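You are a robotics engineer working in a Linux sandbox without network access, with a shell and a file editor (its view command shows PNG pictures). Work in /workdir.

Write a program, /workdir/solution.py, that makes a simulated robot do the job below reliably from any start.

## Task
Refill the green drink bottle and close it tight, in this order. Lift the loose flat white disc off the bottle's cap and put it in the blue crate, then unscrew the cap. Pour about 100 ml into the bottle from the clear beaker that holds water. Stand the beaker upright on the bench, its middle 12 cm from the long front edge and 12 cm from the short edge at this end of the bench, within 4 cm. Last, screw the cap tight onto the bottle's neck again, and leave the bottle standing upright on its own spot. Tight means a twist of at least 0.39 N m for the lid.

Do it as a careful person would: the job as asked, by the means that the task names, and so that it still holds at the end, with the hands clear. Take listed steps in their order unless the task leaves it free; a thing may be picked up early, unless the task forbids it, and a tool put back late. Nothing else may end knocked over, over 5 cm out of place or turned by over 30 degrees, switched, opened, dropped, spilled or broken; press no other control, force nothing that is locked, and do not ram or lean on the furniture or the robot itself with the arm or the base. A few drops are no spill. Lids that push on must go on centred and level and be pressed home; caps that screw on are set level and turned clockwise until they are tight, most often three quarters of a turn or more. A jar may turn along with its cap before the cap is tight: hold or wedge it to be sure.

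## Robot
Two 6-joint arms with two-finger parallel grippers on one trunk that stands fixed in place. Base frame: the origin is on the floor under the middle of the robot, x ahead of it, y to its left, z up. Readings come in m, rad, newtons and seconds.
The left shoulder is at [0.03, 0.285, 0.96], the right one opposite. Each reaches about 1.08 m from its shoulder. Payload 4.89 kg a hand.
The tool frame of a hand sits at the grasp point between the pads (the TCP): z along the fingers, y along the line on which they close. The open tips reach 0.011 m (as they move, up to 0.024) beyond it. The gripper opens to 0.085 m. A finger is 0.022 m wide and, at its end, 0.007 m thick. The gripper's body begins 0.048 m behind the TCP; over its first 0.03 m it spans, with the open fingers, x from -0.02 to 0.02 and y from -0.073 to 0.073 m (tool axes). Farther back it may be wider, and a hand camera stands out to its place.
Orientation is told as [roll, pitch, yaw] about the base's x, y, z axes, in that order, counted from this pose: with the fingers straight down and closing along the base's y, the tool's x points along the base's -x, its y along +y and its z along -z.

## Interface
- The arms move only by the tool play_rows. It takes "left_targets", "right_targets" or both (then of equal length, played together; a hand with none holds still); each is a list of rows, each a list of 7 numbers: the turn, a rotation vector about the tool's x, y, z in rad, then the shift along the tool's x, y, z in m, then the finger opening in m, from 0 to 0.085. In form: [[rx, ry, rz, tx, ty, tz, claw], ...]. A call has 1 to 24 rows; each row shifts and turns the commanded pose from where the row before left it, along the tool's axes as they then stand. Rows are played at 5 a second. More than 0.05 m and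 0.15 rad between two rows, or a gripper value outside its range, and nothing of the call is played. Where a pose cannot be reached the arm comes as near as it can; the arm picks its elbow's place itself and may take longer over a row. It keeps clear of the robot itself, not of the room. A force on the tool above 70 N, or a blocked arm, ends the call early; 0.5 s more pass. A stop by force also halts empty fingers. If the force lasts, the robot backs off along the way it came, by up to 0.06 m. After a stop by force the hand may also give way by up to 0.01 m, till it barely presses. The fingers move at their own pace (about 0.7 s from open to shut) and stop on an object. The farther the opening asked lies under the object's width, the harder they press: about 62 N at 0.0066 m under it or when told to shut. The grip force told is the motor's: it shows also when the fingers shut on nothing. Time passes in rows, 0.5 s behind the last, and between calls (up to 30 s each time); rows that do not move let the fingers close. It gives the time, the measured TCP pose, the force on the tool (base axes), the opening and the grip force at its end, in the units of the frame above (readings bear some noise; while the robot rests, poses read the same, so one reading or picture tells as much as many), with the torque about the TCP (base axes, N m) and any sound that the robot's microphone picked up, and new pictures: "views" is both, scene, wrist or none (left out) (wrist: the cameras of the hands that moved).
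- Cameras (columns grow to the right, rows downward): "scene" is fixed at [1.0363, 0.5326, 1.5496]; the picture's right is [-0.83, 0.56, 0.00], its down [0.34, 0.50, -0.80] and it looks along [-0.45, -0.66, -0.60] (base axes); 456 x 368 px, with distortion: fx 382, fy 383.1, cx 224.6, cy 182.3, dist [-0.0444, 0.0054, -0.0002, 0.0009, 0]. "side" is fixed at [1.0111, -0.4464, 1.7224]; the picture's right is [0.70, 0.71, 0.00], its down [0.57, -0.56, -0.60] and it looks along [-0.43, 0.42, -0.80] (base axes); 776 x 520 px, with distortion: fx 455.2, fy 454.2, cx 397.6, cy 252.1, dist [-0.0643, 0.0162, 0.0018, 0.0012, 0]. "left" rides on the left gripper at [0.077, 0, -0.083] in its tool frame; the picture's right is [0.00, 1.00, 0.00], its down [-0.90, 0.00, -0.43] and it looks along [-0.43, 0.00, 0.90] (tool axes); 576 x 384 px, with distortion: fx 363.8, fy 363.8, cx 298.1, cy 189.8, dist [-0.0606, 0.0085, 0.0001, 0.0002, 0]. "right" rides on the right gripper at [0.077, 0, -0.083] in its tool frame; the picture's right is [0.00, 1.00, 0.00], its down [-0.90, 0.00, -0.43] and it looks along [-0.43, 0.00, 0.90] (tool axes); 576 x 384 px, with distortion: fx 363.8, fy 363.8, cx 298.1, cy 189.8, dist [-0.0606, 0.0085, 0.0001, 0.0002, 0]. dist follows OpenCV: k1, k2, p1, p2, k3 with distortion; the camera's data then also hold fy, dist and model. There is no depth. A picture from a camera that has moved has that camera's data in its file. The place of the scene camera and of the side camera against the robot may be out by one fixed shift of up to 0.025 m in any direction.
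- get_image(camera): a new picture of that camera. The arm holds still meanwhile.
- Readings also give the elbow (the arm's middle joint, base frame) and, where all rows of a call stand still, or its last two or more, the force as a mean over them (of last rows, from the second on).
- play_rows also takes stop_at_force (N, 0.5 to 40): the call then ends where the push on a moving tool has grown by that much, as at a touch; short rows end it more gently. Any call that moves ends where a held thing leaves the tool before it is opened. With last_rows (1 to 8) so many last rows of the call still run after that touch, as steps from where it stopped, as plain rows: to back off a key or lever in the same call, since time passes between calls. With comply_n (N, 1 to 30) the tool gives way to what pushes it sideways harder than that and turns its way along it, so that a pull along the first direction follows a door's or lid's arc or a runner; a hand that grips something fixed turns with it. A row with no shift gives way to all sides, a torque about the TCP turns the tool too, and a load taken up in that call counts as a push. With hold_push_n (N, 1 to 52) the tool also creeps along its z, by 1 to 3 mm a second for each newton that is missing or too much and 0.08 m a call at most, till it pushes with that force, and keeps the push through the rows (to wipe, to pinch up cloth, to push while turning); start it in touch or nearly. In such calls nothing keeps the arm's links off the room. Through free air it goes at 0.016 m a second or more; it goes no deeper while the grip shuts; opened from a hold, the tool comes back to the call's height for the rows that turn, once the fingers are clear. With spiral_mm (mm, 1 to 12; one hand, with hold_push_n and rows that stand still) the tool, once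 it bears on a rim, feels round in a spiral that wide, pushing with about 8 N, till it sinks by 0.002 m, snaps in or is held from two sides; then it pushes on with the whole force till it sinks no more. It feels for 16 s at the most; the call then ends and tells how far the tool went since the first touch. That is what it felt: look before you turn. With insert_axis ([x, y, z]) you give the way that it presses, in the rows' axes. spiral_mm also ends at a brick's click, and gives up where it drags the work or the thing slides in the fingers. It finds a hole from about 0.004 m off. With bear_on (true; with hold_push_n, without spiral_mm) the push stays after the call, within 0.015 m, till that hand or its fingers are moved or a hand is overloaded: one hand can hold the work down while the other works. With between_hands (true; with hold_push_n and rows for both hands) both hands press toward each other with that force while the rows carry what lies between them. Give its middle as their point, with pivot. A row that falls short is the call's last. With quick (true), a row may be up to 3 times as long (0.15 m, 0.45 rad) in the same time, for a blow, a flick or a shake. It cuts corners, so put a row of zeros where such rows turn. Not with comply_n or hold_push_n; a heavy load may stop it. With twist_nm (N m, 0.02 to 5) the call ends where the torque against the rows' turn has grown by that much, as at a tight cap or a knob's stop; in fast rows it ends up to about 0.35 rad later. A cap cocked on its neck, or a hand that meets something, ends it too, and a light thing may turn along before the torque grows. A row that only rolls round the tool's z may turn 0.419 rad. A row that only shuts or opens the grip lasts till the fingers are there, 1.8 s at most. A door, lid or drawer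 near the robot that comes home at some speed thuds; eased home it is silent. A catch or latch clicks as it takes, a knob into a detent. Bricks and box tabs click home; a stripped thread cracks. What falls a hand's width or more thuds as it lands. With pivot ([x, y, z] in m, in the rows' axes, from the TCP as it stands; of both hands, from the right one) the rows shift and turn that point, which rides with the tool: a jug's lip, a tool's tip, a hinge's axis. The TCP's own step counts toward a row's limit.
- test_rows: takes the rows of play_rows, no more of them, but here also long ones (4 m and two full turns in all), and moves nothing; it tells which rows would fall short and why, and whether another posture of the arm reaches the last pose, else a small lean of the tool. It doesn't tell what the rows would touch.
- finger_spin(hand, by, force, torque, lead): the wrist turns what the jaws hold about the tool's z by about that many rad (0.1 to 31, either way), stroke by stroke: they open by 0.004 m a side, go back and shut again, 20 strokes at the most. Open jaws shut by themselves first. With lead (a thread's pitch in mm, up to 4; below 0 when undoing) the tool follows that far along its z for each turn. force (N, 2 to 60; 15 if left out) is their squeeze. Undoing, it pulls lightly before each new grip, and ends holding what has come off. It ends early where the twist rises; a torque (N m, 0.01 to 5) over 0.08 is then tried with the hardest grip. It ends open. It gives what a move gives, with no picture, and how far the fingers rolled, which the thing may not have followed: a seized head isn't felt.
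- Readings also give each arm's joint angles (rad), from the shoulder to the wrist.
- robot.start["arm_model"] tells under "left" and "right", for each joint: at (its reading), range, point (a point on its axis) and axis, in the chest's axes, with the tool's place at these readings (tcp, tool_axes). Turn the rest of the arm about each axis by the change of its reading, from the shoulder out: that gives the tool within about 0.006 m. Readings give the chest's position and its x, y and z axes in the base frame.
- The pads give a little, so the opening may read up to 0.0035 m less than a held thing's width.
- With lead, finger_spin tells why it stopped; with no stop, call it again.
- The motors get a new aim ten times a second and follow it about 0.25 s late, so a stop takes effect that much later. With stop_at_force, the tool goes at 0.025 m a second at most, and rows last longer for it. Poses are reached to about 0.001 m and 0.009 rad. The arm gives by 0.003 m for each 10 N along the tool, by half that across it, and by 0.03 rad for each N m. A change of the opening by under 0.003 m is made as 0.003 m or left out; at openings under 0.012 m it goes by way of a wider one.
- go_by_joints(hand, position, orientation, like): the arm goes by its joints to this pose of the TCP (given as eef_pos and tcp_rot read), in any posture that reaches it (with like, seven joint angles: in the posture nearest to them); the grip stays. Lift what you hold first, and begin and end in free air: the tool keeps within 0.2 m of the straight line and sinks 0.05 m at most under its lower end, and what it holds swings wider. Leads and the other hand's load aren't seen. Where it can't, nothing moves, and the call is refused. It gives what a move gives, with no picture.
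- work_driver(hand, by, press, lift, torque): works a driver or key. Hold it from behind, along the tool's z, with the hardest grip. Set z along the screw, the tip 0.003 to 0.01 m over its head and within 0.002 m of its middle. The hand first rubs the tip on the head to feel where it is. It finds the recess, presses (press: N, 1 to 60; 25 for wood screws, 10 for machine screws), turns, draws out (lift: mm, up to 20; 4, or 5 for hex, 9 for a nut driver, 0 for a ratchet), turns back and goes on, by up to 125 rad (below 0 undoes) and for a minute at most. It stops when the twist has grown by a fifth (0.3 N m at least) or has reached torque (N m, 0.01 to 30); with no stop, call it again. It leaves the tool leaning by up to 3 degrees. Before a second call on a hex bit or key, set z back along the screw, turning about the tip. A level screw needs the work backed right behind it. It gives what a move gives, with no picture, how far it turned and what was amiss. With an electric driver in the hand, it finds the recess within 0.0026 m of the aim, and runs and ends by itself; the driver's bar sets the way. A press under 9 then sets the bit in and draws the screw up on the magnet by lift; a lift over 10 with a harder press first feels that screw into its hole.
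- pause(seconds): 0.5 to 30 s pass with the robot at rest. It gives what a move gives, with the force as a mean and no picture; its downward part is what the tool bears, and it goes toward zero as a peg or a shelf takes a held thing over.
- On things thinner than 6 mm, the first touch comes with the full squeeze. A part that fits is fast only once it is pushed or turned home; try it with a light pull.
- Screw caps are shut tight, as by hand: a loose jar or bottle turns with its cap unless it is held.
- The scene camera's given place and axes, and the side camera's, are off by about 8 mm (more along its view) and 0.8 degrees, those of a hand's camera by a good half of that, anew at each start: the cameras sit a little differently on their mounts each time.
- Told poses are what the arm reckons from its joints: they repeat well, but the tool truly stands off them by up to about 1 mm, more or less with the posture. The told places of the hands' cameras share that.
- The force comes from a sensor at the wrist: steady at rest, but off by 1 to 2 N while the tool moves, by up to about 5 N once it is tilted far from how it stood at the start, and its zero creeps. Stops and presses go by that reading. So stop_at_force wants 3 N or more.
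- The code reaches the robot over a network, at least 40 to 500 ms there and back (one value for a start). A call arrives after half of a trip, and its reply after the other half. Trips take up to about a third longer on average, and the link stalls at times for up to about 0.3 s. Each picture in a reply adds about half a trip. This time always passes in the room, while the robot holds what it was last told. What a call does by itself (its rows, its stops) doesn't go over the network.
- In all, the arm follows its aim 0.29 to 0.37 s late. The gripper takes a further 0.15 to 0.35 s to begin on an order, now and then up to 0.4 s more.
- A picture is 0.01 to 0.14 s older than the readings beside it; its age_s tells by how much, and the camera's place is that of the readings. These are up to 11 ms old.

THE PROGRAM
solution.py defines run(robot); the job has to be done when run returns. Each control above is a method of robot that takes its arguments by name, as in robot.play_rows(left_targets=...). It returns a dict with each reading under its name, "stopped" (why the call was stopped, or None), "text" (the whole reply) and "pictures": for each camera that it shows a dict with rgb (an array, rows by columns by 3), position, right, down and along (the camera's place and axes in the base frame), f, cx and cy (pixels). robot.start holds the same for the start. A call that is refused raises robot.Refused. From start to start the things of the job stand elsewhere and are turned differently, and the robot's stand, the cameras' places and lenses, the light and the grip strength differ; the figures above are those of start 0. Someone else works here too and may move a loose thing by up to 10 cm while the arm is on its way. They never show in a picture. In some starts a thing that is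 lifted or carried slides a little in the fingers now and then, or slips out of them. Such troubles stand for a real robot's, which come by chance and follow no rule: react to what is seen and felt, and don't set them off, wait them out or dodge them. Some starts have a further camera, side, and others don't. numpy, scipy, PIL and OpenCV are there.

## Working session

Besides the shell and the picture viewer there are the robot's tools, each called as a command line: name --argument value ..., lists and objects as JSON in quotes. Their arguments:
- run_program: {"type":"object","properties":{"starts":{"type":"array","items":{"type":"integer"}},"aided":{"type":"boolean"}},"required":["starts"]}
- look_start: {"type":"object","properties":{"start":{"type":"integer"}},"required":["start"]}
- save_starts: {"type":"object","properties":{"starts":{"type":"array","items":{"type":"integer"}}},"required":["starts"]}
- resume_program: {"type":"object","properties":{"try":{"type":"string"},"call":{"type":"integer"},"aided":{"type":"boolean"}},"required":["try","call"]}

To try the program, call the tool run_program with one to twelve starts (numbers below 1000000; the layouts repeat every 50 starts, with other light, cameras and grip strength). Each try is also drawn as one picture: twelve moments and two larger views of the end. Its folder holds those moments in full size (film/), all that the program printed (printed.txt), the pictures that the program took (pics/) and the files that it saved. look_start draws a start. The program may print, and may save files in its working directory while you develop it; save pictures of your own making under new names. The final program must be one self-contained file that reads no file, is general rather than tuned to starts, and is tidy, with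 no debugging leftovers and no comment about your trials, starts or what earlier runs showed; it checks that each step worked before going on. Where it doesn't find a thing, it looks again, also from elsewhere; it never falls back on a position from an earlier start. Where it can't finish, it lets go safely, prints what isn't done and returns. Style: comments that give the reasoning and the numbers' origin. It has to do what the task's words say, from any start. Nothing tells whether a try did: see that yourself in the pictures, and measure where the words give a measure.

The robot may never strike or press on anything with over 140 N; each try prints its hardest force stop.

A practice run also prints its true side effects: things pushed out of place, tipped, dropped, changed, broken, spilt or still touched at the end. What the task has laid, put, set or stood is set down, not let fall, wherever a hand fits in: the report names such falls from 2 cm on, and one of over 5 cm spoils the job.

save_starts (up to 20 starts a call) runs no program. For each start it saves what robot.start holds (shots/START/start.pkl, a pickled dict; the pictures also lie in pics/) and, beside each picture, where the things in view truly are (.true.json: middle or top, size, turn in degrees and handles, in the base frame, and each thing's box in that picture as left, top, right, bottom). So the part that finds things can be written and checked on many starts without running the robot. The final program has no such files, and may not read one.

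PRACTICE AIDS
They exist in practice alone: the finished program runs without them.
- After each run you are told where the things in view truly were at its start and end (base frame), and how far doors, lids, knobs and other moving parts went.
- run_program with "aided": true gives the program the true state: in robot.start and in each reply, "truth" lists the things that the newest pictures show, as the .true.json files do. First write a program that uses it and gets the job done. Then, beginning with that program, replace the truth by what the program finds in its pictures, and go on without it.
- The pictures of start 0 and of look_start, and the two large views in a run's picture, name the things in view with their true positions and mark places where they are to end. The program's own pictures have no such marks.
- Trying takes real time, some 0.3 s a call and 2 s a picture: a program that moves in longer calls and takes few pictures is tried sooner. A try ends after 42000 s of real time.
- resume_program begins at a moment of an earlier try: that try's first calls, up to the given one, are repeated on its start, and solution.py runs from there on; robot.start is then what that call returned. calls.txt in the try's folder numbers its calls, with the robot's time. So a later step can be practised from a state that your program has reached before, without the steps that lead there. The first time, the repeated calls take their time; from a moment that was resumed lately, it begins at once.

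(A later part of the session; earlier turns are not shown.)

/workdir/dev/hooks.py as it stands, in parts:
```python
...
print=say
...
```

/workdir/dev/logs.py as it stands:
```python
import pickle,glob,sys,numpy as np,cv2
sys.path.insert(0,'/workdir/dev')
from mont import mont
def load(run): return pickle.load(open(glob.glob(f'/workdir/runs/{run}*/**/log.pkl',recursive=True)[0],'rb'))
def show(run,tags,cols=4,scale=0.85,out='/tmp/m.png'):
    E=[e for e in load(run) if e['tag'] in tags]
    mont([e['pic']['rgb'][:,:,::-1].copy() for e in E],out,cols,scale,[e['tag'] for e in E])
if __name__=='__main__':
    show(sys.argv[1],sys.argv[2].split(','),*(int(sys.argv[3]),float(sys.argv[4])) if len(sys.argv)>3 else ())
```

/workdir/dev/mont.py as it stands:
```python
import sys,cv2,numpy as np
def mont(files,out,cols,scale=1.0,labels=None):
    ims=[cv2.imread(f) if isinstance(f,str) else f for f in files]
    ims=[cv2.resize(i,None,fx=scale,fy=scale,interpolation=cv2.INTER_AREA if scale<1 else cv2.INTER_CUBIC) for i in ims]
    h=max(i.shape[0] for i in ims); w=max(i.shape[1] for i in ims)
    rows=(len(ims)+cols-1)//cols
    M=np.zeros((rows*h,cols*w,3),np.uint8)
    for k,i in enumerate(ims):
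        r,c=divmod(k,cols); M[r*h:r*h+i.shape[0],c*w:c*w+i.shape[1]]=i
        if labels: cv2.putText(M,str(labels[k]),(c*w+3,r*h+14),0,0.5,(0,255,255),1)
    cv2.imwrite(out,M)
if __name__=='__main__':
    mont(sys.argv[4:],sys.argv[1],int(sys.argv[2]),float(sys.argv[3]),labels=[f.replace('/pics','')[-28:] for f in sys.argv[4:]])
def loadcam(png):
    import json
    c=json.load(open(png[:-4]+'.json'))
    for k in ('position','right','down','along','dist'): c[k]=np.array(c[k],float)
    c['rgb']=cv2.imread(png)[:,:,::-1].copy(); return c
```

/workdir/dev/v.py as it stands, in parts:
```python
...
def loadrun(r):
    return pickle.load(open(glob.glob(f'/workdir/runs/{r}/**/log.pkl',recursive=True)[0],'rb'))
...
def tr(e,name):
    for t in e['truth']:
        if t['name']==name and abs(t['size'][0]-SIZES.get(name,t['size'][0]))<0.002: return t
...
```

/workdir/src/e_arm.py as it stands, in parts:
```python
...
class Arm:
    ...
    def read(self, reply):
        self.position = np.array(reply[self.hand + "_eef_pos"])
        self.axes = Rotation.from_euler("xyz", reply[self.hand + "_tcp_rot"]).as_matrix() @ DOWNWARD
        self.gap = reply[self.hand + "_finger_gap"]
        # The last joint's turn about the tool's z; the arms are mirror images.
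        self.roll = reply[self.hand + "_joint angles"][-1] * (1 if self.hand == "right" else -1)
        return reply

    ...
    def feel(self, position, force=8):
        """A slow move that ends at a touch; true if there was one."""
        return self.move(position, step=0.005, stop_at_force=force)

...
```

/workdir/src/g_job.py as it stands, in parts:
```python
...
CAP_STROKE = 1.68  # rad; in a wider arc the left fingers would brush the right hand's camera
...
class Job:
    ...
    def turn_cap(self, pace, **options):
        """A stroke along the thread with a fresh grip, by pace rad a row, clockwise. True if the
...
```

```bash
cd /workdir; cat dev/hooks.py; cat dev/v.py
```

```text
# ---- development hooks
import pickle,os,traceback,sys
np.set_printoptions(precision=1,suppress=True,linewidth=200)
LOG=[]; LINES=[]; CLOCK=[0]
def say(*a): LINES.append(f'{CLOCK[0]:6.1f} '+' '.join(str(x) for x in a))
print=say
def _things(r): 
    t=r.get('truth'); return [] if t is None else t['things'] if isinstance(t,dict) else t
def _who():
    f=sys._getframe(2); n=[]
    while f:
        if isinstance(f.f_locals.get('self'),Job) and f.f_code.co_name not in('work','with_left','with_right'): n.append(f.f_code.co_name)
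        f=f.f_back
    return '/'.join(n[::-1])
NAMES={'disc':('plastic lid',.074,.0055),'bottle':('drink bottle',.064,.1125),'cap':('lid',.038,.008),'beaker':('beaker',.092,.061)}
def _true(key):
    n,s,dz=NAMES[key]
    for t in LOG[-1]['truth']:
        if t['name']==n and abs(t['size'][0]-s)<.003: return t,dz
    return None,dz
class Spy:
    def __init__(s,robot): s._r=robot; s.start=robot.start; s.Refused=robot.Refused
    def __getattr__(s,k):
        def call(**kw):
            r=getattr(s._r,k)(**kw)
            if 'clock' in r: CLOCK[0]=r['clock']
            h='right' if 'right_targets' in kw or kw.get('hand')=='right' else 'left'
            if r.get('stopped') or 'hold_push_n' in kw or k=='finger_spin': say('  ',_who(),k,{a:b for a,b in kw.items() if 'targets' not in a and a!='views'},str(r.get('stopped'))[:60],'p',np.array(r[h+'_eef_pos'])*1000,'F',r[h+'_ft_force'],'M',r[h+'_moment'][2],r.get('fingers rolled',''))
            for l in r.get('text','').split('\n'):
                if 'sound' in l or 'heard' in l or 'spiral' in l: say('   SOUND',l[:150])
            if k=='get_image': LOG.append(dict(tag=_who(),cam=kw['camera'],pic=r['pictures'][kw['camera']],truth=_things(r),clock=CLOCK[0]))
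            return r
        return call
_look=Arm.look
def look(s):
    v=_look(s); LOG[-1].update(p=s.position,R=s.axes,gap=s.gap,hand=s.hand,held=s.held and tuple(s.held),load=s.load); return v
Arm.look=look
_measure=Arm.measure
def measure(s,shape,level):
    old=s.held; ok=_measure(s,shape,level); t,dz=_true(s.load)
    say('   held',LOG[-1]['tag'],s.load,round(s.held.found,2),'moved',(s.held.foot+level*s.held.axis-old.foot-level*old.axis)*1000,np.degrees(s.held.axis-old.axis),*(('err',(s.load_at(dz)-t['centre'])*1000,'tilt',round(math.degrees(math.acos(min(1,(s.axes@s.held.axis)[2]))),1),t['tilt']) if t else ())); return ok
Arm.measure=measure
_fs=find_standing
def find_standing(view,shape,near,reach,least,**k):
    r=_fs(view,shape,near,reach,least,**k); nm=[k for k,v in globals().items() if v is shape and k.isupper()][0]
    key={'DISC':'disc','COVERED_BOTTLE':'bottle','BOTTLE':'bottle','LABEL':'bottle','CAP':'cap','CAP_TOP':'cap','BEAKER':'beaker'}.get(nm); t,dz=_true(key) if key else (None,0)
    say('   find',LOG[-1]['tag'],nm,None if r is None else (r+dz*Z-t['centre'])*1000 if t else r*1000,round(FOUND[0],2)); return r
FOUND=[0]; _fr=find_round
def find_round(*a,**k):
    p=_fr(*a,**k); FOUND[0]=p.found; return p
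STROKES=0
class Done(Exception): pass
_stroke=Job.stroke
def stroke(s,mouth,amount):
    _stroke(s,mouth,amount); say('STROKE of',round(amount),'water',round(s.water),'onset',round(tilt_for(s.water),1))
    s.right.look()
Job.stroke=stroke
_pour=Job.pour
def pour(s):
    _pour(s); say('POURED',round(s.poured))
    if STROKES:
        s.left.move(s.left.position+0.15*Z); s.right.move(s.right.position+[0,0,0.01]); s.robot.get_image(camera='scene'); raise Done()
Job.pour=pour
_cl=cap_lift
def cap_lift(*a):
    r=_cl(*a); say('   cap_lift',r and round(r*1000,1)); return r
_fc=find_crate
def find_crate(*a):
    r=_fc(*a); t=[t for t in LOG[-1]['truth'] if t['name']=='sample crate']
    say('   crate',LOG[-1]['tag'],r and ((r.middle-t[0]['centre'])[:2]*1000 if t else r.middle*1000),r and round(bearing(r.axes[:,0])),t and t[0]['yaw']); return r
_fk=find_corner
def find_corner(*a):
    r=_fk(*a); say('   corner',None if r is None else r*1000); return r
def exp_id():
    for i in range(100):
        try: os.mkdir(f'/tmp/expids/{i}'); return i
        except FileExistsError: pass
_run=run
def run(robot):
    import builtins
    if EXP: k=exp_id(); globals().update(EXP[k%len(EXP)]); say('EXP',k,EXP[k%len(EXP)])
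    for c,p in robot.start['pictures'].items(): LOG.append(dict(tag='start',cam=c,pic=p,truth=_things(robot.start),gap=.085))
    try: _run(Spy(robot))
    except Done: pass
    except Exception: say('CRASH',traceback.format_exc())
    pickle.dump(LOG,open('log.pkl','wb')); open('log.txt','w').write('\n'.join(LINES)+'\n')
    builtins.print('\n'.join(l[:200] for l in LINES if not l[7:].startswith('  ')))
_mv=Arm.move
def move(s,position=None,axes=None,*a,**k):
    r=_mv(s,position,axes,*a,**k)
    if not r and axes is not None:
        off=np.linalg.norm(turn_vector(s.axes.T@axes))
        if off>0.06 or abs(s.roll)>2.6: say('   ANGLE',_who(),s.hand,round(off,3),'roll',s.roll)
    return r
Arm.move=move
import sys,pickle,glob,os,time; sys.path.insert(0,'/workdir/dev')
for f in sorted(glob.glob('/workdir/src/[a-d]_*.py')): exec(compile(open(f).read(),f,'exec'))
from mont import mont
from logs import load
np.set_printoptions(precision=2,suppress=True,linewidth=200)
RUNS=['017_start19','017_start33','017_start44']+[f'018_start{k}' for k in (0,1,2,3,4,5,6,7,8,9,10,12)]
def loadrun(r):
    return pickle.load(open(glob.glob(f'/workdir/runs/{r}/**/log.pkl',recursive=True)[0],'rb'))
_C={}
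def run_data(r):
    if r not in _C:
        L=loadrun(r); f=f'/tmp/mount_{r}.pkl'
        if not os.path.exists(f): pickle.dump({e['cam']:find_mount(e['pic']) for e in L if e['tag']=='start' and e['cam'] in('left','right')},open(f,'wb'))
        _C[r]=L,pickle.load(open(f,'rb'))
    return _C[r]
SIZES={'plastic lid':0.074,'lid':0.038}
def tr(e,name):
    for t in e['truth']:
        if t['name']==name and abs(t['size'][0]-SIZES.get(name,t['size'][0]))<0.002: return t
def views(tags,cam=None,runs=None):
    for r in runs or RUNS:
        L,M=run_data(r)
        for e in L:
            if e['tag'] in tags.split(',') and e['cam'] in M and cam in (None,e['cam']):
                e['run']=r; yield e,hand_view(e['pic'],M[e['cam']],e['gap'])
def draw(v,edges=None,scale=2,crop=True,gamma=0.7,pad=25,rgb=None):
    im=cv2.resize((255*(np.clip(v.rgb,0,255)[:,:,::-1]/255.)**gamma).astype(np.uint8),None,fx=scale,fy=scale,interpolation=cv2.INTER_CUBIC)
    if edges is None: return im
    px=v.project(edges.points)
    for uv,ok in zip(px,v.shows(px)): cv2.circle(im,tuple(((uv+.5)*scale).astype(int)),1,(0,0,255) if ok else (255,0,0),-1)
    if crop:
        a=np.maximum((px.min(0)-pad)*scale,0).astype(int); b=((px.max(0)+pad)*scale).astype(int); im=im[a[1]:b[1],a[0]:b[0]]
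    return im
def ringmap(items,h0,h1,r1,px=0.00025,r0=0.0):
    H=np.arange(h1,h0,-px); Rr=np.arange(r0,r1,px); out=np.zeros((len(H),len(Rr),3))
    for v,o,ax in items:
        for c,arcs in enumerate([[(-40,40)],[(60,120),(-120,-60)],[(140,220)]]):
            e=round_edges([Ring(0,1,a,b,12//len(arcs)) for a,b in arcs],o,ax,v.position); sp=e.points-o
            P=o+H[:,None,None,None]*ax+Rr[None,:,None,None]*sp
            p,n=v.trace(Edges(P,e.tangents,None)); p=p.reshape(len(H),-1,2); n=n.reshape(len(H),-1,2)
            s=sum(sample(v.slopes(1)[k],p)*n[...,k,None] for k in (0,1))
            s=np.clip(np.sqrt((s**2).mean(-1))/0.06,0,1)*v.shows(p); out[:,:,c]+=s.reshape(len(H),len(Rr),-1).mean(-1)
    im=(255*np.clip(out/len(items),0,1)**1.5).astype(np.uint8)[:,:,::-1].copy(); im=cv2.resize(im,None,fx=2,fy=2)
    for h in np.arange(math.ceil(h0*100)/100,h1,0.01):
        y=int((h1-h)/px*2); im[y,::4]=255; cv2.putText(im,f'{h*1000:.0f}',(0,y-2),0,0.35,(255,255,255))
    for r in np.arange(0.01,r1,0.01): im[::4,max(0,int((r-r0)/px*2))]=255
    return im
def tune(shape,items,spread,rounds=4,prior=0.001,verbose=True):
    """items: (view, foot, axis); refines ring sizes with poses held near the truth"""
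    shape=list(shape); Q=[np.zeros(5) for _ in items]; S0=list(shape)
    def frame(ax):
        a=unit(np.cross(ax,[.3,.5,.1])); return np.column_stack([a,np.cross(ax,a),ax])
    def ed(sh,it,q):
        v,o,ax=it[:3]; F=frame(ax); lv=it[3] if len(it)>3 else 0; a=unit(ax+F[:,:2]@q[3:]); return round_edges(sh,o+lv*ax+F@q[:3]-lv*a,a,v.position)
    def upd(p,d): return p._replace(height=p.height+d[0],radius=p.radius+d[1]) if isinstance(p,Ring) else p._replace(low_radius=p.low_radius+d[0],high_radius=p.high_radius+d[1])
    D=np.zeros((len(shape),2))
    for k,it in enumerate(items):
        F=frame(it[2]); P=find_round(it[0],shape,it[1]+it[3]*it[2],[.002]*3+[.0]*2,[.001]*3+[.015]*2,spread,F,it[3]); Q[k]=np.r_[F.T@(P.foot+it[3]*(P.axis-it[2])-it[1]),(F.T@P.axis)[:2]]
    for rd in range(rounds):
        Q=[fit(lambda q:(it[0],ed(shape,it,q)),q,spread,(3,2) if rd==0 else (2,))[0] for it,q in zip(items,Q)]
        M=[nearest_edges(it[0],ed(shape,it,q),4 if rd==0 else 2) for it,q in zip(items,Q)]
        Qc=np.array(Q)-np.median(Q,0); k=0; rep=[]
        for j,p in enumerate(S0):
            n=p.count*(1 if isinstance(p,Ring) else 2); sl=slice(k,k+n); k+=n
            def r(d,QQ=Qc): return np.array([((it[0].project(ed([upd(p,d)],it,q).points)-m[0][sl])*m[1][sl]).sum(1) for it,q,m in zip(items,QQ,M)])
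            W=np.array([m[2][sl] for m in M]); sh=np.array([it[0].shows(m[0][sl]) for it,m in zip(items,M)])
            if rd<rounds-1: D[j]=least_squares(lambda d:np.r_[(r(d)*W).ravel()/.4/math.sqrt(len(items)),d/prior],D[j],loss='soft_l1',x_scale=1e-3).x; shape[j]=upd(p,D[j])
            else:
                R=r(D[j],Q); hit=(abs(R)<1)&(W>.2); per=hit.sum(1)/np.maximum(sh.sum(1),1)
                print('  ',type(p).__name__,np.round([x*1000 for x in shape[j][:2 if isinstance(p,Ring) else 4]],1),shape[j][2 if isinstance(p,Ring) else 4:],'shown %.2f hit %.2f (min %.2f) w %.2f'%(sh.mean(),hit.sum()/max(sh.sum(),1),per.min(),W.sum()/max(sh.sum(),1)),''.join(str(min(9,int(10*x))) for x in hit.mean(0)))
        if rd<rounds-1: Q=list(Qc)
    print('  pose sd',np.std(Q,0)*1000,'max',np.abs(Q).max(0)*1000)
    return [draw(it[0],ed(shape,it,q)) for it,q in zip(items,Q)]
def items(tags,name,dz,cam=None,level=0,maxtilt=1): return [(v,np.array(tr(e,name)['centre'])-dz*Z,Z,level) for e,v in views(tags,cam) if tr(e,name) and tr(e,name)['tilt']<maxtilt]
def shots(cam,n=50):
    import json
    for s in range(n):
        st=pickle.load(open(f'/workdir/shots/{s}/start.pkl','rb')); p=st['pictures'][cam]; T=[]
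        for f in glob.glob(f'/workdir/shots/{s}/**/*.true.json',recursive=True):
            j=json.load(open(f)); T+=j['things'] if isinstance(j,dict) else j
        yield dict(truth=T,run=s),hand_view(p,find_mount(p),0.085)
```

View /workdir/runs/047_start32/film.png

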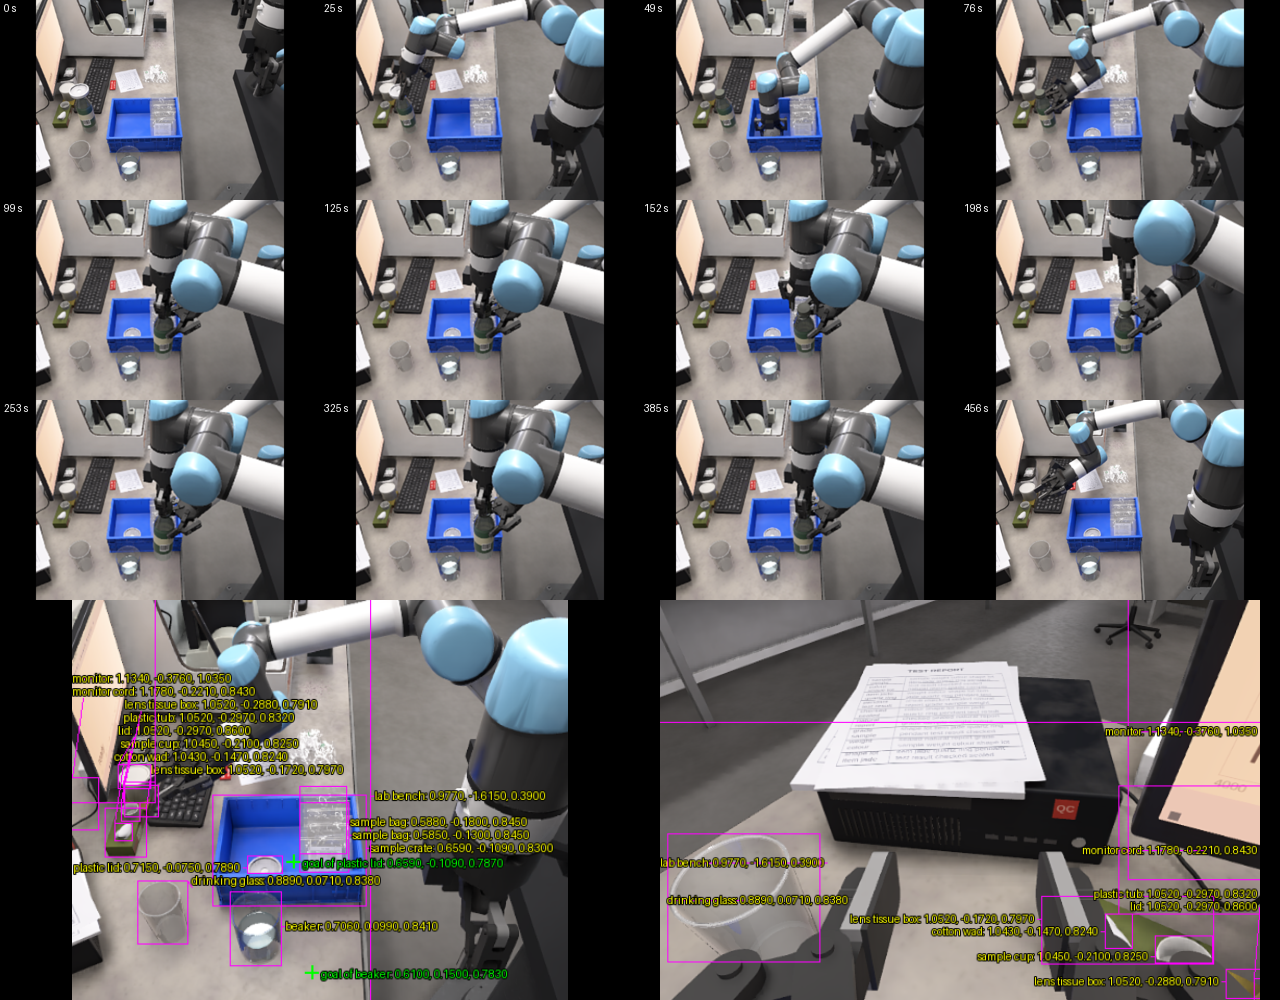

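```bash
cd /workdir; cat > /tmp/a.py <<'E'
exec(open('/workdir/dev/v.py').read())
L=loadrun('047_start32')
ims=[]
for i,e in enumerate(L):
    if e['clock' if 'clock' in e else 'gap']>80:
        b=tr(e,'drink bottle'); c=tr(e,'lid')
        print(i,e['tag'],e['cam'],e['clock'],'gap',e.get('gap'),'bottle',b and (b['centre'],b['tilt'],b['yaw']),'cap',c and (c['centre'],c['tilt'],c['yaw']))
        ims.append(e['pic']['rgb'][:,:,::-1])
rows=[np.hstack(ims[k:k+3]) for k in (0,3,6)]
cv2.imwrite('/tmp/a.png',np.vstack(rows))
E
python3 /tmp/a.py; cat runs/047_start32/printed.txt | tail -40; cat dev/exp.py | tail -60
```

```text
15 unscrew/present_bottle right 87.1 gap 0.0567 bottle ([0.582, 0.1, 1.038], 0, -36.0) cap ([0.582, 0.101, 1.146], 0, -36.0)
16 unscrew right 87.1 gap 0.0567 bottle ([0.582, 0.1, 1.038], 0, -36.0) cap ([0.582, 0.101, 1.146], 0, -36.0)
17 unscrew left 91.1 gap 0.0552 bottle ([0.582, 0.1, 1.038], 0, -36.0) cap ([0.582, 0.1, 1.146], 0, -36.0)
18 unscrew/present_bottle right 198.1 gap 0.0624 bottle ([0.579, 0.099, 1.039], 2, -36.0) cap ([0.58, 0.098, 1.153], 2, -100.0)
19 unscrew/present_bottle right 200.6 gap 0.0624 bottle ([0.58, 0.099, 1.038], 0, -36.0) cap ([0.578, 0.096, 1.153], 0, -100.0)
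20 unscrew right 200.6 gap 0.0624 bottle ([0.581, 0.1, 1.037], 0, -36.0) cap ([0.579, 0.097, 1.152], 0, -100.0)
21 unscrew left 204.4 gap 0.0552 bottle ([0.581, 0.1, 1.037], 0, -36.0) cap ([0.579, 0.097, 1.152], 0, -100.0)
22 unscrew/present_bottle right 339.6 gap 0.0621 bottle ([0.581, 0.1, 1.038], 1, -37.0) cap ([0.579, 0.099, 1.154], 1, -101.0)
23 unscrew right 339.6 gap 0.0621 bottle ([0.581, 0.1, 1.038], 1, -37.0) cap ([0.579, 0.099, 1.154], 1, -101.0)
24 unscrew left 342.7 gap 0.0549 bottle ([0.581, 0.1, 1.038], 1, -37.0) cap ([0.579, 0.099, 1.154], 1, -101.0)
25 unscrew/present_bottle right 417.4 gap 0.0471 bottle ([2.303, 1.156, 0.032], 90, 111.0) cap None
26 unscrew/present_bottle right 420.2 gap 0.0471 bottle ([2.303, 1.156, 0.032], 90, 111.0) cap None
27 unscrew/present_bottle right 423.1 gap 0.0471 bottle ([2.303, 1.156, 0.032], 90, 111.0) cap None
28 unscrew/present_bottle right 426.1 gap 0.0471 bottle ([2.303, 1.156, 0.032], 90, 111.0) cap None
29 let_go/stand_bottle right 443.6 gap 0.0471 bottle ([2.303, 1.156, 0.032], 90, 111.0) cap None
30 let_go/stand_bottle right 446.5 gap 0.0471 bottle ([2.303, 1.156, 0.032], 90, 111.0) cap None
31 let_go/stand_bottle right 449.5 gap 0.0471 bottle ([2.303, 1.156, 0.032], 90, 111.0) cap None
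32 let_go/stand_bottle right 452.6 gap 0.0471 bottle ([2.303, 1.156, 0.032], 90, 111.0) cap None
   0.0 EXP 3 {'FAULT': 'stop'}
 190.8 Trying again: the None has slipped out of the fingers.
 331.9 Trying again: the cap hasn't come off.
 410.1 Trying again: the left arm was stopped: stopped in row 4 (right hand): the force on the tool passed its limit at 70 N (the readings are from after the stop); the commanded pose is now the measu
 429.0 Stopped: the bottle isn't seen in the fingers.
 429.0 Not done: unscrew the cap; lay the cap aside; pour the water; stand the beaker at its goal; screw the cap tight; stand the bottle on its spot.
 455.6 While letting go: the bottle isn't seen in the fingers.
EXP=[dict(FAULT='loose'),dict(FAULT='stop'),dict(FAULT='moved'),dict(FAULT='drop')]
FAULT=None; ONCE=set()
def once(k):
    if k in ONCE: return False
    ONCE.add(k); say('INJECT',k); return True
_cl2=cap_lift
def cap_lift(*a):
    r=_cl2(*a)
    if FAULT=='loose' and sys._getframe(1).f_code.co_name=='close_bottle' and once('loose'): return 0.003
    return r
_sd=set_down
def set_down(arm,foot,*a):
    if FAULT=='loose' and arm.load=='bottle' and once('beside'): foot=foot+[-0.01,0.03,0]
    return _sd(arm,foot,*a)
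_st2=Job.stroke
def stroke(s,*a):
    if FAULT=='stop' and once('stop'): raise Failure('injected')
    return _st2(s,*a)
Job.stroke=stroke
_ci=close_in
def close_in(name,arm,shape,foot,*a,**k):
    if FAULT=='moved' and once(name): foot=foot+{'disc':[-.03,-.07,0],'bottle':[-.02,.06,0],'beaker':[-.05,.06,0],'cap':[.03,.04,0]}[name]
    return _ci(name,arm,shape,foot,*a,**k)
_settle=Arm.settle
def settle(s,pose,*a,**k):
    if FAULT=='drop' and s.load=='cap' and once('drop'):
        p,ax=pose(); s.move(p+[0,0,0.03],ax); s.release(0.055); raise Setback('the cap has slipped out of the fingers')
    return _settle(s,pose,*a,**k)
Arm.settle=settle
EXP=[dict(FAULT='upturn2'),dict(FAULT='upturn2'),dict(FAULT='loose'),dict(FAULT='stop')]
_lay=Job.lay_cap
def lay_cap(s):
    if FAULT in('upturn','upturn2') and once('upturn'): s.regrip_bottle(meanwhile=s.turn_cap_over); say('flipped')
    _lay(s)
    if FAULT=='upturn2': s.cap=None
Job.lay_cap=lay_cap
_sd2=set_down
def set_down(arm,foot,*a):
    was=arm.load; _sd2(arm,foot,*a)
    if FAULT=='upturn' and was=='cap' and once('lost'): raise Setback('the cap has slipped out of the fingers')
```

View /tmp/a.png

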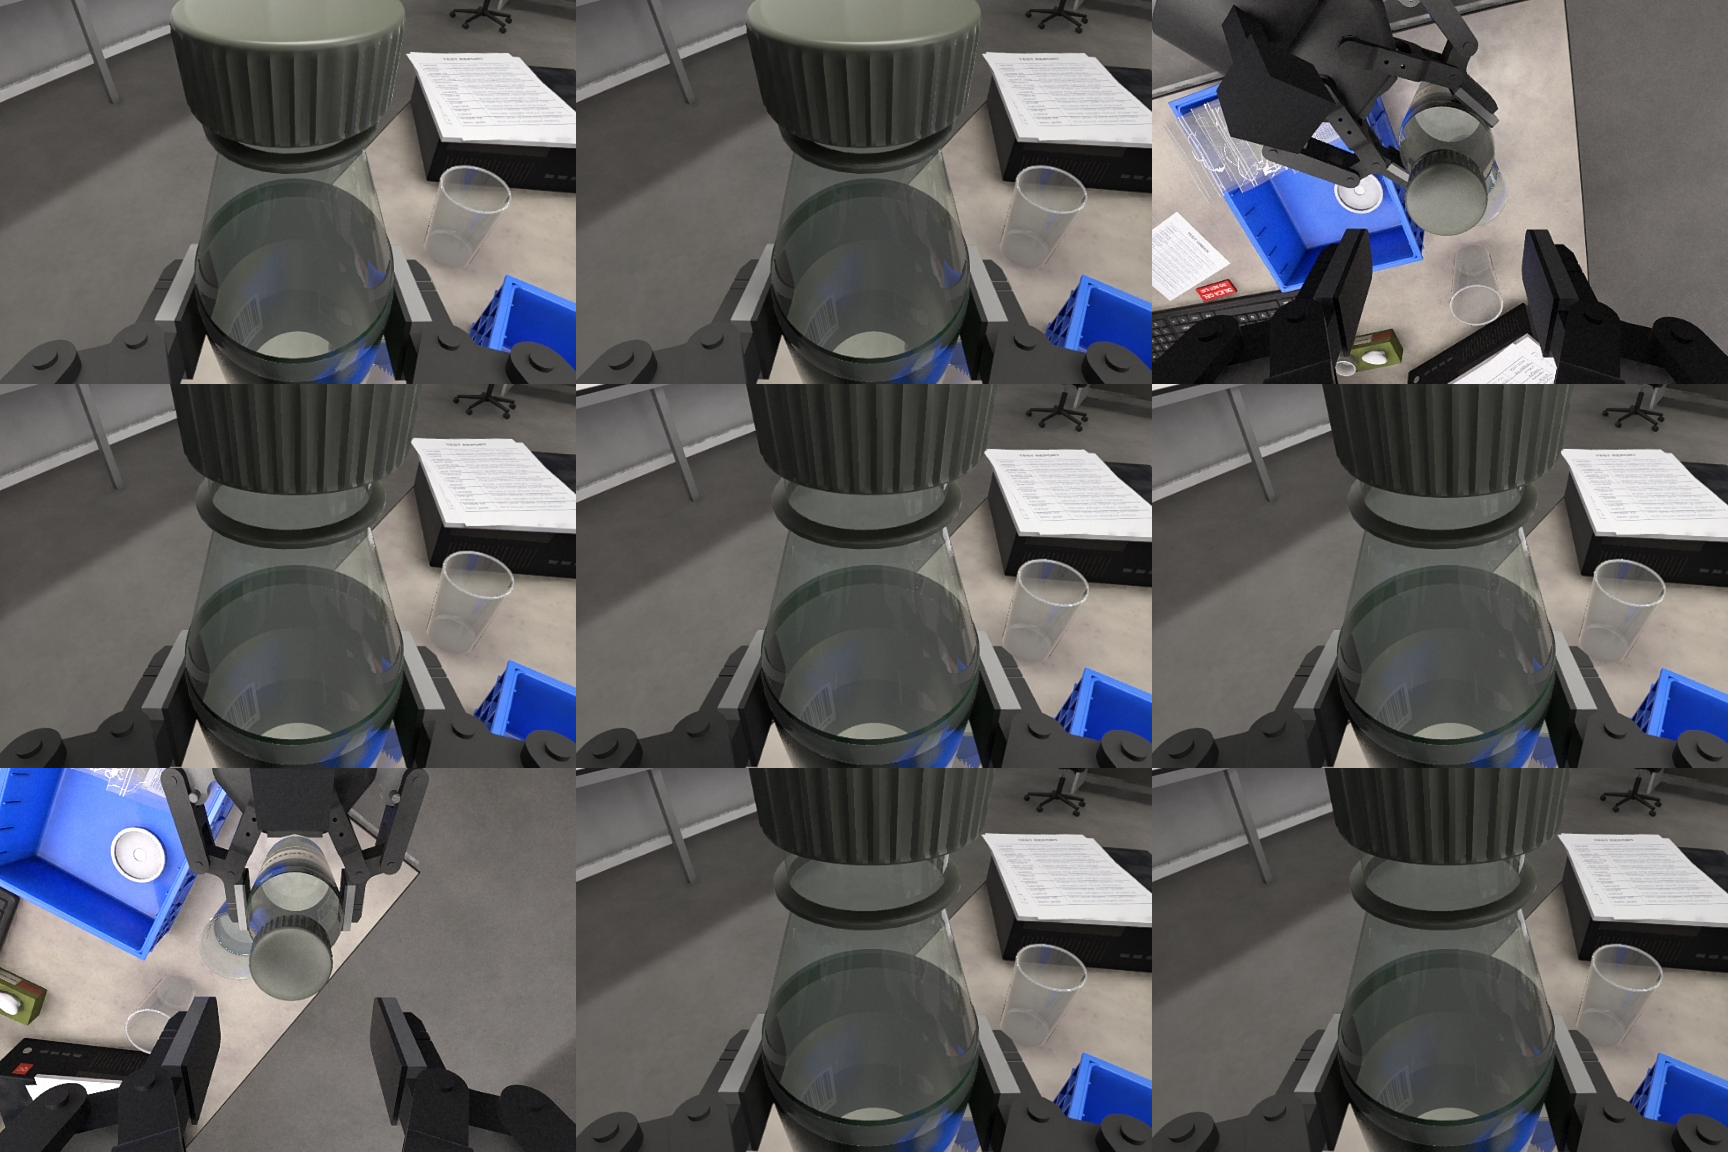

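```bash
cd /workdir; for r in 047_start27 047_start29 047_start31 041_start32 046_start25; do echo == $r; grep -E "unscrew|cap_lift" runs/$r/log.txt | cut -c1-190 | head -12; done; cat > /tmp/b.py <<'E'
exec(open('/workdir/dev/v.py').read())
for r in ['047_start27','047_start29','047_start31','041_start32','046_start25']:
    L=loadrun(r)
    print(r,[(round(e['clock']),e['gap']) for e in L if e.get('hand')=='right' and e.get('load')=='bottle'])
E
python3 /tmp/b.py; grep -l "unscrew play_rows" runs/*/log.txt | while read f; do echo $f $(grep -c "unscrew play_rows" $f); done | tail -50
```

```text
== 047_start27
  84.2    held unscrew/present_bottle bottle 0.83 moved [ 0.4 -0.9 -0.2] [ 0.  -0.3  0. ] err [ 0.4 -0.1  0.5] tilt 0.3 0
  84.2    cap_lift -0.0
  88.1    find unscrew CAP_TOP [-0.4  0.3 -0.1] 0.88
 303.2    cap_lift 0.1
 306.5    held close_bottle/unscrew/present_bottle bottle 0.83 moved [-0.  0.  0.] [ 0. -0.  0.] err [ 0.6 -0.7  0.5] tilt 0.3 1
 306.5    cap_lift 0.1
 310.3    find close_bottle/unscrew CAP_TOP [ 0.2  0.6 -0. ] 0.88
 406.4    cap_lift -0.1
== 047_start29
  87.4    held unscrew/present_bottle bottle 0.79 moved [ 0.2 -0.4  2.1] [0.  0.3 0. ] err [-1.4 -0.3  0.2] tilt 0.2 0
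  89.8    held unscrew/present_bottle bottle 0.83 moved [-0.  0.  0.] [ 0. -0.  0.] err [-1.2  0.7  0.3] tilt 0.2 0
  89.8    cap_lift 0.1
  93.7    find unscrew CAP_TOP [ 0.7 -0.2 -0.1] 0.9
 516.8    cap_lift 0.0
== 047_start31
  83.0    held unscrew/present_bottle bottle 0.9 moved [-0.3  1.2  0.3] [ 0.  -0.1  0.1] err [ 0.3 -0.9 -0.6] tilt 0.4 0
  83.0    cap_lift None
  87.0    find unscrew CAP_TOP [ 1.   0.5 -0.9] 0.9
 511.4    cap_lift 0.3
== 041_start32
  85.2    held unscrew/present_bottle bottle 0.85 moved [-0.1 -0.6  1. ] [ 0.  -0.1  0. ] err [-0.  -0.  -0.8] tilt 0.5 0
  85.2    cap_lift 0.1
  89.1    find unscrew CAP_TOP [ 0.5 -0.4 -0.1] 0.96
== 046_start25
  96.1    held unscrew/present_bottle bottle 0.79 moved [0.  0.3 0.6] [ 0.  -0.1  0.1] err [-1.3 -0.1 -0.3] tilt 0.1 0
  96.1    cap_lift 0.0
 100.7    find unscrew CAP_TOP [0.1 0.1 0.3] 0.9
 604.3    cap_lift 0.2
047_start27 [(84, 0.0567), (84, 0.0567), (184, 0.0567), (195, 0.0567), (253, 0.0567), (303, 0.0567), (306, 0.0567), (306, 0.0567), (356, 0.0567), (406, 0.0567), (415, 0.0564), (457, 0.0564)]
047_start29 [(87, 0.0572), (90, 0.0572), (90, 0.0572), (153, 0.0572), (291, 0.0568), (294, 0.0568), (306, 0.0568), (367, 0.0568), (461, 0.0568), (464, 0.0568), (517, 0.0568), (525, 0.0564)]
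047_start31 [(83, 0.0571), (83, 0.0571), (145, 0.0571), (284, 0.0568), (296, 0.0568), (359, 0.0568), (458, 0.0563), (511, 0.0563), (521, 0.0563)]
041_start32 [(85, 0.0567), (85, 0.0567)]
046_start25 [(96, 0.0562), (96, 0.0562), (162, 0.0562), (318, 0.0559), (470, 0.0555), (482, 0.0555), (549, 0.0555), (604, 0.0555), (614, 0.0555)]
runs/047_start32/log.txt 10
```

```bash
cd /workdir; sed -n 44,70p runs/047_start32/calls.txt; echo; sed -n 42,72p runs/047_start27/calls.txt; ls runs/047_start32/pics | head -50
```

```text
44 78.0 s test_rows
45 79.9 s play_rows
46 80.0 s test_rows
47 81.9 s play_rows
48 86.2 s play_rows
49 87.1 s play_rows
50 87.2 s get_image
51 88.7 s get_image
52 91.1 s play_rows
53 91.2 s get_image
54 92.3 s play_rows
55 93.2 s play_rows
56 95.3 s play_rows
57 96.4 s play_rows
58 97.2 s play_rows
59 98.8 s play_rows
60 104.3 s play_rows
61 106.6 s play_rows
62 110.3 s play_rows
63 112.0 s play_rows
64 117.5 s play_rows
65 119.9 s play_rows
66 123.6 s play_rows
67 125.3 s play_rows
68 130.8 s play_rows
69 132.4 s play_rows
70 133.9 s play_rows

42 74.1 s play_rows
43 75.8 s play_rows
44 75.9 s test_rows
45 77.8 s play_rows
46 77.9 s test_rows
47 79.8 s play_rows
48 84.2 s play_rows
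49 84.2 s get_image
50 85.6 s get_image
51 88.1 s play_rows
52 88.2 s get_image
53 89.2 s play_rows
54 90.1 s play_rows
55 92.2 s play_rows
56 93.4 s play_rows
57 94.3 s play_rows
58 96.0 s play_rows
59 101.5 s play_rows
60 103.1 s play_rows
61 106.8 s play_rows
62 108.5 s play_rows
63 114.0 s play_rows
64 115.5 s play_rows
65 119.1 s play_rows
66 120.8 s play_rows
67 126.3 s play_rows
68 128.5 s play_rows
69 130.4 s play_rows
70 132.5 s play_rows
71 135.8 s play_rows
72 138.5 s play_rows
000_left.json
000_left.png
000_right.json
000_right.png
000_scene.json
000_scene.png
000_side.json
000_side.png
002_right.json
002_right.png
006_left.json
006_left.png
008_left.json
008_left.png
012_right.json
012_right.png
015_right.json
015_right.png
017_right.json
017_right.png
027_right.json
027_right.png
039_right.json
039_right.png
044_right.json
044_right.png
046_right.json
046_right.png
049_right.json
049_right.png
063_right.json
063_right.png
064_right.json
064_right.png
066_left.json
066_left.png
120_right.json
120_right.png
122_right.json
122_right.png
123_right.json
123_right.png
125_left.json
125_left.png
175_right.json
175_right.png
176_right.json
176_right.png
179_left.json
179_left.png
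```

```bash
cd /workdir; cp solution.py /tmp/solution_dev047.py; cat > solution.py <<'E'
import numpy as np, math
def show(tag,r):
    print(tag, r['clock'], r.get('stopped'))
    for h in ('left','right'):
        print('   ',h,r[h+'_eef_pos'],r[h+'_tcp_rot'],'F',r[h+'_ft_force'],'M',r[h+'_moment'],'gap',r[h+'_finger_gap'],r[h+'_grasp_force'])
    t=r.get('truth'); t=[] if t is None else t['things'] if isinstance(t,dict) else t
    for x in t:
        if x['name']=='drink bottle' or x['name']=='lid' and abs(x['size'][0]-.038)<.003: print('    ',x['name'],x['centre'],x['tilt'],x['yaw'])
    for l in r.get('text','').split('\n'):
        if 'heard' in l: print('    ',l)
def run(robot):
    show('start',robot.start)
    pace=-1.68/24; lead=0.004/math.tau
    show('stroke',robot.play_rows(left_targets=[[0,0,pace,0,0,pace*lead,0.02]]*24,views='none'))
    show('look',robot.get_image(camera='right'))
    show('look',robot.get_image(camera='left'))
    show('open',robot.play_rows(left_targets=[[0,0,0,0,0,0,0.055]]*2,views='none'))
    show('look',robot.get_image(camera='right'))
E
```

```text
(no output)
```

resume_program --try "047_start32" --call 59 --aided true

```text
start 32: the program crashed; ended at 104 s after 2 calls; force stops 0; side effects: drink was pushed out of place; drink is still touched; drink/cap is still touched; picture: runs/048_start32/film.png
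truly, at the start (base frame, m): plastic lid middle [0.91, -0.114, 1.014], turned -90.0 degrees; sample crate middle [0.659, -0.109, 0.83], turned 93.0 degrees; drink bottle middle [0.91, -0.114, 0.892], turned -35.0 degrees; beaker middle [0.706, 0.099, 0.841], turned 14.0 degrees; lab bench middle [0.977, -1.615, 0.39], turned -90.0 degrees
truly, at the end (base frame, m): plastic lid middle [0.715, -0.075, 0.789], turned -21.0 degrees; sample crate middle [0.659, -0.109, 0.83], turned 93.0 degrees; drink bottle middle [0.582, 0.1, 1.038], turned -36.0 degrees; beaker middle [0.706, 0.099, 0.841], turned 14.0 degrees; lab bench middle [0.977, -1.615, 0.39], turned -90.0 degrees; lid middle [0.582, 0.1, 1.146], turned 61.0 degrees; sample bag middle [0.582, -0.072, 0.836], turned -177.0 degrees; sample bag middle [0.571, -0.095, 0.842], turned -177.0 degrees; sample bag middle [0.578, -0.107, 0.837], turned -177.0 degrees; sample bag middle [0.585, -0.13, 0.845], turned -177.0 degrees; sample bag middle [0.574, -0.144, 0.841], turned -177.0 degrees; sample bag middle [0.581, -0.166, 0.848], turned -177.0 degrees; sample bag middle [0.588, -0.18, 0.845], turned -177.0 degrees; drinking glass middle [0.889, 0.071, 0.838], turned -90.0 degrees
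start 98.8 None
    left [0.583, 0.1006, 1.1599] [-0.005, -0.002, -0.23] F [-0.5, -1.1, 1.2] M [-0.11, -0.06, -0.01] gap 0.0372 54.1
    right [0.5752, 0.0963, 1.0705] [0.016, 1.257, -2.519] F [0.1, 0.5, -1.5] M [-0.02, -0.07, 0.03] gap 0.0567 44.6
     drink bottle [0.582, 0.1, 1.038] 1 -36.0
stroke 104.3 None
    left [0.5828, 0.1014, 1.1604] [0.005, 0.001, 1.455] F [-3.0, 2.1, 2.8] M [-0.06, 0.16, -0.05] gap 0.0372 53.8
    right [0.5756, 0.0958, 1.0702] [-0.012, 1.257, -2.547] F [1.7, -2.5, -4.4] M [0.2, -0.13, -0.1] gap 0.0567 44.7
     drink bottle [0.582, 0.1, 1.038] 0 -36.0
Traceback (most recent call last):
  File "solution.py", line 15, in run
    show('look',robot.get_image(camera='right'))
    ~~~~^^^^^^^^^^^^^^^^^^^^^^^^^^^^^^^^^^^^^^^^
  File "solution.py", line 3, in show
    print(tag, r['clock'], r.get('stopped'))
               ~^^^^^^^^^
KeyError: 'clock'
```

```bash
cd /workdir; python3 - <<'E'
s=open('solution.py').read()
s=s.replace("print(tag, r['clock'], r.get('stopped'))\n    for h in ('left','right'):","print(tag, r.get('clock'), r.get('stopped'))\n    for h in ('left','right') if 'clock' in r else ():")
s=s[:s.index('def run')]+'''def run(robot):
    show('start',robot.start)
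    show('look',robot.get_image(camera='right'))
    show('look',robot.get_image(camera='left'))
    show('pause',robot.pause(seconds=0.5))
'''
open('solution.py','w').write(s)
E
```

```text
(no output)
```

resume_program --try "047_start32" --call 68 --aided true

```text
start 32: the program ran to its end; ended at 132 s after 3 calls; force stops 0; side effects: drink was pushed out of place; drink is still touched; drink/cap is still touched; picture: runs/049_start32/film.png
truly, at the start (base frame, m): plastic lid middle [0.91, -0.114, 1.014], turned -90.0 degrees; sample crate middle [0.659, -0.109, 0.83], turned 93.0 degrees; drink bottle middle [0.91, -0.114, 0.892], turned -35.0 degrees; beaker middle [0.706, 0.099, 0.841], turned 14.0 degrees; lab bench middle [0.977, -1.615, 0.39], turned -90.0 degrees
truly, at the end (base frame, m): plastic lid middle [0.715, -0.075, 0.789], turned -21.0 degrees; sample crate middle [0.659, -0.109, 0.83], turned 93.0 degrees; drink bottle middle [0.583, 0.097, 1.037], turned -36.0 degrees; beaker middle [0.706, 0.099, 0.841], turned 14.0 degrees; lab bench middle [0.977, -1.615, 0.39], turned -90.0 degrees; lid middle [0.584, 0.096, 1.149], turned -106.0 degrees; sample bag middle [0.582, -0.072, 0.836], turned -177.0 degrees; sample bag middle [0.571, -0.095, 0.842], turned -177.0 degrees; sample bag middle [0.578, -0.107, 0.837], turned -177.0 degrees; sample bag middle [0.585, -0.13, 0.845], turned -177.0 degrees; sample bag middle [0.574, -0.144, 0.841], turned -177.0 degrees; sample bag middle [0.581, -0.166, 0.848], turned -177.0 degrees; sample bag middle [0.588, -0.18, 0.845], turned -177.0 degrees; drinking glass middle [0.889, 0.071, 0.838], turned -90.0 degrees
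start 130.8 None
    left [0.5842, 0.1003, 1.1612] [-0.014, 0.004, 1.443] F [-3.6, 9.3, 2.4] M [0.19, 0.1, -0.03] gap 0.0372 53.5
    right [0.5764, 0.093, 1.0698] [-0.059, 1.257, -2.597] F [2.9, -10.0, -3.9] M [0.64, 0.15, -0.15] gap 0.0567 45.3
     drink bottle [0.583, 0.097, 1.037] 1 -36.0
     lid [0.584, 0.096, 1.148] 2 -106.0
look None None
     drink bottle [0.582, 0.097, 1.037] 1 -36.0
     lid [0.584, 0.096, 1.149] 2 -106.0
look None None
     drink bottle [0.582, 0.097, 1.037] 1 -36.0
     lid [0.584, 0.096, 1.149] 2 -106.0
pause 132.3 None
    left [0.5841, 0.1003, 1.1613] [-0.014, 0.004, 1.443] F [-3.7, 9.7, 2.8] M [0.14, 0.11, -0.03] gap 0.0372 53.4
    right [0.5764, 0.093, 1.0699] [-0.061, 1.257, -2.599] F [2.9, -9.9, -3.9] M [0.65, 0.15, -0.16] gap 0.0567 45.7
     drink bottle [0.583, 0.097, 1.037] 1 -36.0
     lid [0.584, 0.096, 1.149] 2 -106.0
```

```bash
cd /workdir; cat src/a_geometry.py > /tmp/head.py; cat src/b_edges.py src/c_camera.py src/d_things.py src/e_arm.py src/f_pour.py src/g_job.py >> /tmp/head.py
cat > dev/trace.py <<'E'

np.set_printoptions(precision=1,suppress=True,linewidth=200)
def show(tag,r):
    t=r.get('truth'); t=[] if t is None else t['things'] if isinstance(t,dict) else t
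    th=' '.join(f"{x['name'][-3:]} {np.array(x['centre'])*1000} {x['tilt']} {x['yaw']:.0f}" for x in t if x['name']=='drink bottle' or x['name']=='lid' and abs(x['size'][0]-.038)<.003)
    if 'clock' not in r: return
    print(f"{r['clock']:.0f} {tag} {'STOP' if r.get('stopped') else ''} L",np.array(r['left_eef_pos'])*1000,np.array(r['left_ft_force']),r['left_moment'][2],r['left_finger_gap'],'R',np.array(r['right_eef_pos'])*1000,np.array(r['right_ft_force']),r['right_finger_gap'],r['right_grasp_force'],th)
class Spy:
    def __init__(s,robot): s._r=robot; s.start=robot.start; s.Refused=robot.Refused
    def __getattr__(s,k):
        def call(**kw):
            r=getattr(s._r,k)(**kw)
            f=sys._getframe(1); n=[]
            while f and len(n)<2: n.append(f.f_code.co_name); f=f.f_back
            show(n[1],r); return r
        return call
import sys
def bare_arm(robot,hand,opening,load=None):
    a=Arm.__new__(Arm); a.robot,a.hand,a.opening=robot,hand,opening; a.read(robot.start); a.mount=None; a.load=load; a.held=None; a.setbacks=0; return a
def run(robot):
    robot=Spy(robot); show('start',robot.start)
    job=Job.__new__(Job); job.robot=robot; job.left=arm=bare_arm(robot,'left',0.055); job.right=bare_arm(robot,'right',0.047,'bottle')
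    job.seat=np.array(SEAT)
    try:
        for stroke in range(7):
            job.turn_cap(-CAP_STROKE / 24)
            if stroke >= 2 and not arm.feel(arm.position + 0.02 * Z, 6): print('free'); return
    except Failure as f: print(f)
E
(cat /tmp/head.py; cat dev/trace.py; echo "SEAT=[0.5830,0.1002,1.1377]") > solution.py
```

```text
(no output)
```

resume_program --try "047_start32" --call 56 --aided true

```text
start 32: the program ran to its end; ended at 132 s after 13 calls; force stops 0; side effects: drink was pushed out of place; drink is still touched; drink/cap is still touched; picture: runs/050_start32/film.png
truly, at the start (base frame, m): plastic lid middle [0.91, -0.114, 1.014], turned -90.0 degrees; sample crate middle [0.659, -0.109, 0.83], turned 93.0 degrees; drink bottle middle [0.91, -0.114, 0.892], turned -35.0 degrees; beaker middle [0.706, 0.099, 0.841], turned 14.0 degrees; lab bench middle [0.977, -1.615, 0.39], turned -90.0 degrees
truly, at the end (base frame, m): plastic lid middle [0.715, -0.075, 0.789], turned -21.0 degrees; sample crate middle [0.659, -0.109, 0.83], turned 93.0 degrees; drink bottle middle [0.581, 0.1, 1.038], turned -36.0 degrees; beaker middle [0.706, 0.099, 0.841], turned 14.0 degrees; lab bench middle [0.977, -1.615, 0.39], turned -90.0 degrees; lid middle [0.585, 0.096, 1.167], turned -106.0 degrees; sample bag middle [0.582, -0.072, 0.836], turned -177.0 degrees; sample bag middle [0.571, -0.095, 0.842], turned -177.0 degrees; sample bag middle [0.578, -0.107, 0.837], turned -177.0 degrees; sample bag middle [0.585, -0.13, 0.845], turned -177.0 degrees; sample bag middle [0.574, -0.144, 0.841], turned -177.0 degrees; sample bag middle [0.581, -0.166, 0.848], turned -177.0 degrees; sample bag middle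 [0.588, -0.18, 0.845], turned -177.0 degrees; drinking glass middle [0.889, 0.071, 0.838], turned -90.0 degrees
95 start  L [ 583.1   99.8 1159.8] [0.  0.2 0.9] 0.01 0.0552 R [ 575.1   96.  1070.7] [-1.1 -0.7 -1.6] 0.0567 44.2 tle [ 582.  100. 1038.] 0 -36
96 grip  L [ 583.    99.8 1159.8] [-0.1  0.4  0.9] 0.01 0.0552 R [ 575.1   96.  1070.6] [-0.9 -0.7 -1.4] 0.0567 44.7 tle [ 582.  100. 1038.] 0 -36
97 move  L [ 582.9  100.6 1159.6] [-0.5  0.2  0.3] -0.01 0.0552 R [ 575.1   95.9 1070.6] [-0.8 -0.8 -1.4] 0.0567 45.0 tle [ 582.  100. 1038.] 0 -36
99 grip  L [ 582.9  100.5 1159.7] [-0.5 -1.   0.9] -0.01 0.0372 R [ 575.2   96.3 1070.5] [ 0.   0.7 -1.4] 0.0567 44.1 tle [ 582.  100. 1038.] 0 -36
104 turn_cap  L [ 582.4  101.  1160.1] [-2.6  1.5  1. ] -0.05 0.0372 R [ 575.4   95.4 1069.7] [ 1.7 -1.6 -2.7] 0.0567 44.7 tle [ 582.  100. 1037.] 0 -36
106 grip  L [ 583.3  100.4 1159.5] [-0.3  0.5  0. ] 0.0 0.0549 R [ 574.6   95.9 1070.5] [-0.3 -0.7 -1.6] 0.0567 44.9 tle [ 581.  100. 1038.] 0 -36
110 move  L [ 583.4  100.3 1160.7] [-0.8  0.1 -0.3] 0.01 0.0549 R [ 574.6   95.9 1070.5] [-0.4 -1.  -1.6] 0.0567 44.7 tle [ 581.  100. 1038.] 0 -36
111 grip  L [ 583.5  100.1 1160.8] [-0.4 -0.4  0.1] 0.0 0.0372 R [ 574.6   96.  1070.4] [-0.6 -0.5 -1.9] 0.0567 44.1 tle [ 581.  100. 1038.] 0 -36
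117 turn_cap  L [ 582.6  101.1 1161.5] [-3.3  3.6  2.2] -0.06 0.0372 R [ 575.3   94.8 1070. ] [ 2.  -4.4 -2.6] 0.0567 45.0 tle [ 582.   99. 1037.] 0 -36
119 grip  L [ 582.   101.9 1162. ] [-0.7  0.2  0.4] -0.01 0.0549 R [ 574.8   95.9 1070.2] [-0.1 -1.1 -1.1] 0.0567 44.7 tle [ 581.  100. 1038.] 0 -36
122 move  L [ 584.1   98.8 1160.5] [-0.2  0.2  0.6] -0.01 0.0549 R [ 574.8   95.9 1070.3] [-0.4 -1.  -0.8] 0.0567 44.7 tle [ 581.  100. 1038.] 0 -36
124 grip  L [ 584.2   99.1 1160.7] [-0.3  2.   0.6] -0.02 0.0375 R [ 574.7   95.6 1070.2] [-0.8 -2.  -1.8] 0.0567 44.7 tle [ 581.  100. 1038.] 0 -36
130 turn_cap  L [ 583.5  100.4 1161.1] [-2.2  5.8  3.1] -0.02 0.0375 R [ 576.    94.1 1069.7] [ 2.1 -6.6 -3.8] 0.0567 44.7 tle [ 582.   98. 1037.] 1 -36
132 move  L [ 584.6   98.5 1180.4] [-0.3  0.3  0.2] -0.02 0.0375 R [ 574.5   96.  1070.5] [-0.8 -0.9 -1.1] 0.0567 44.7 tle [ 581.  100. 1038.] 0 -36
free
```

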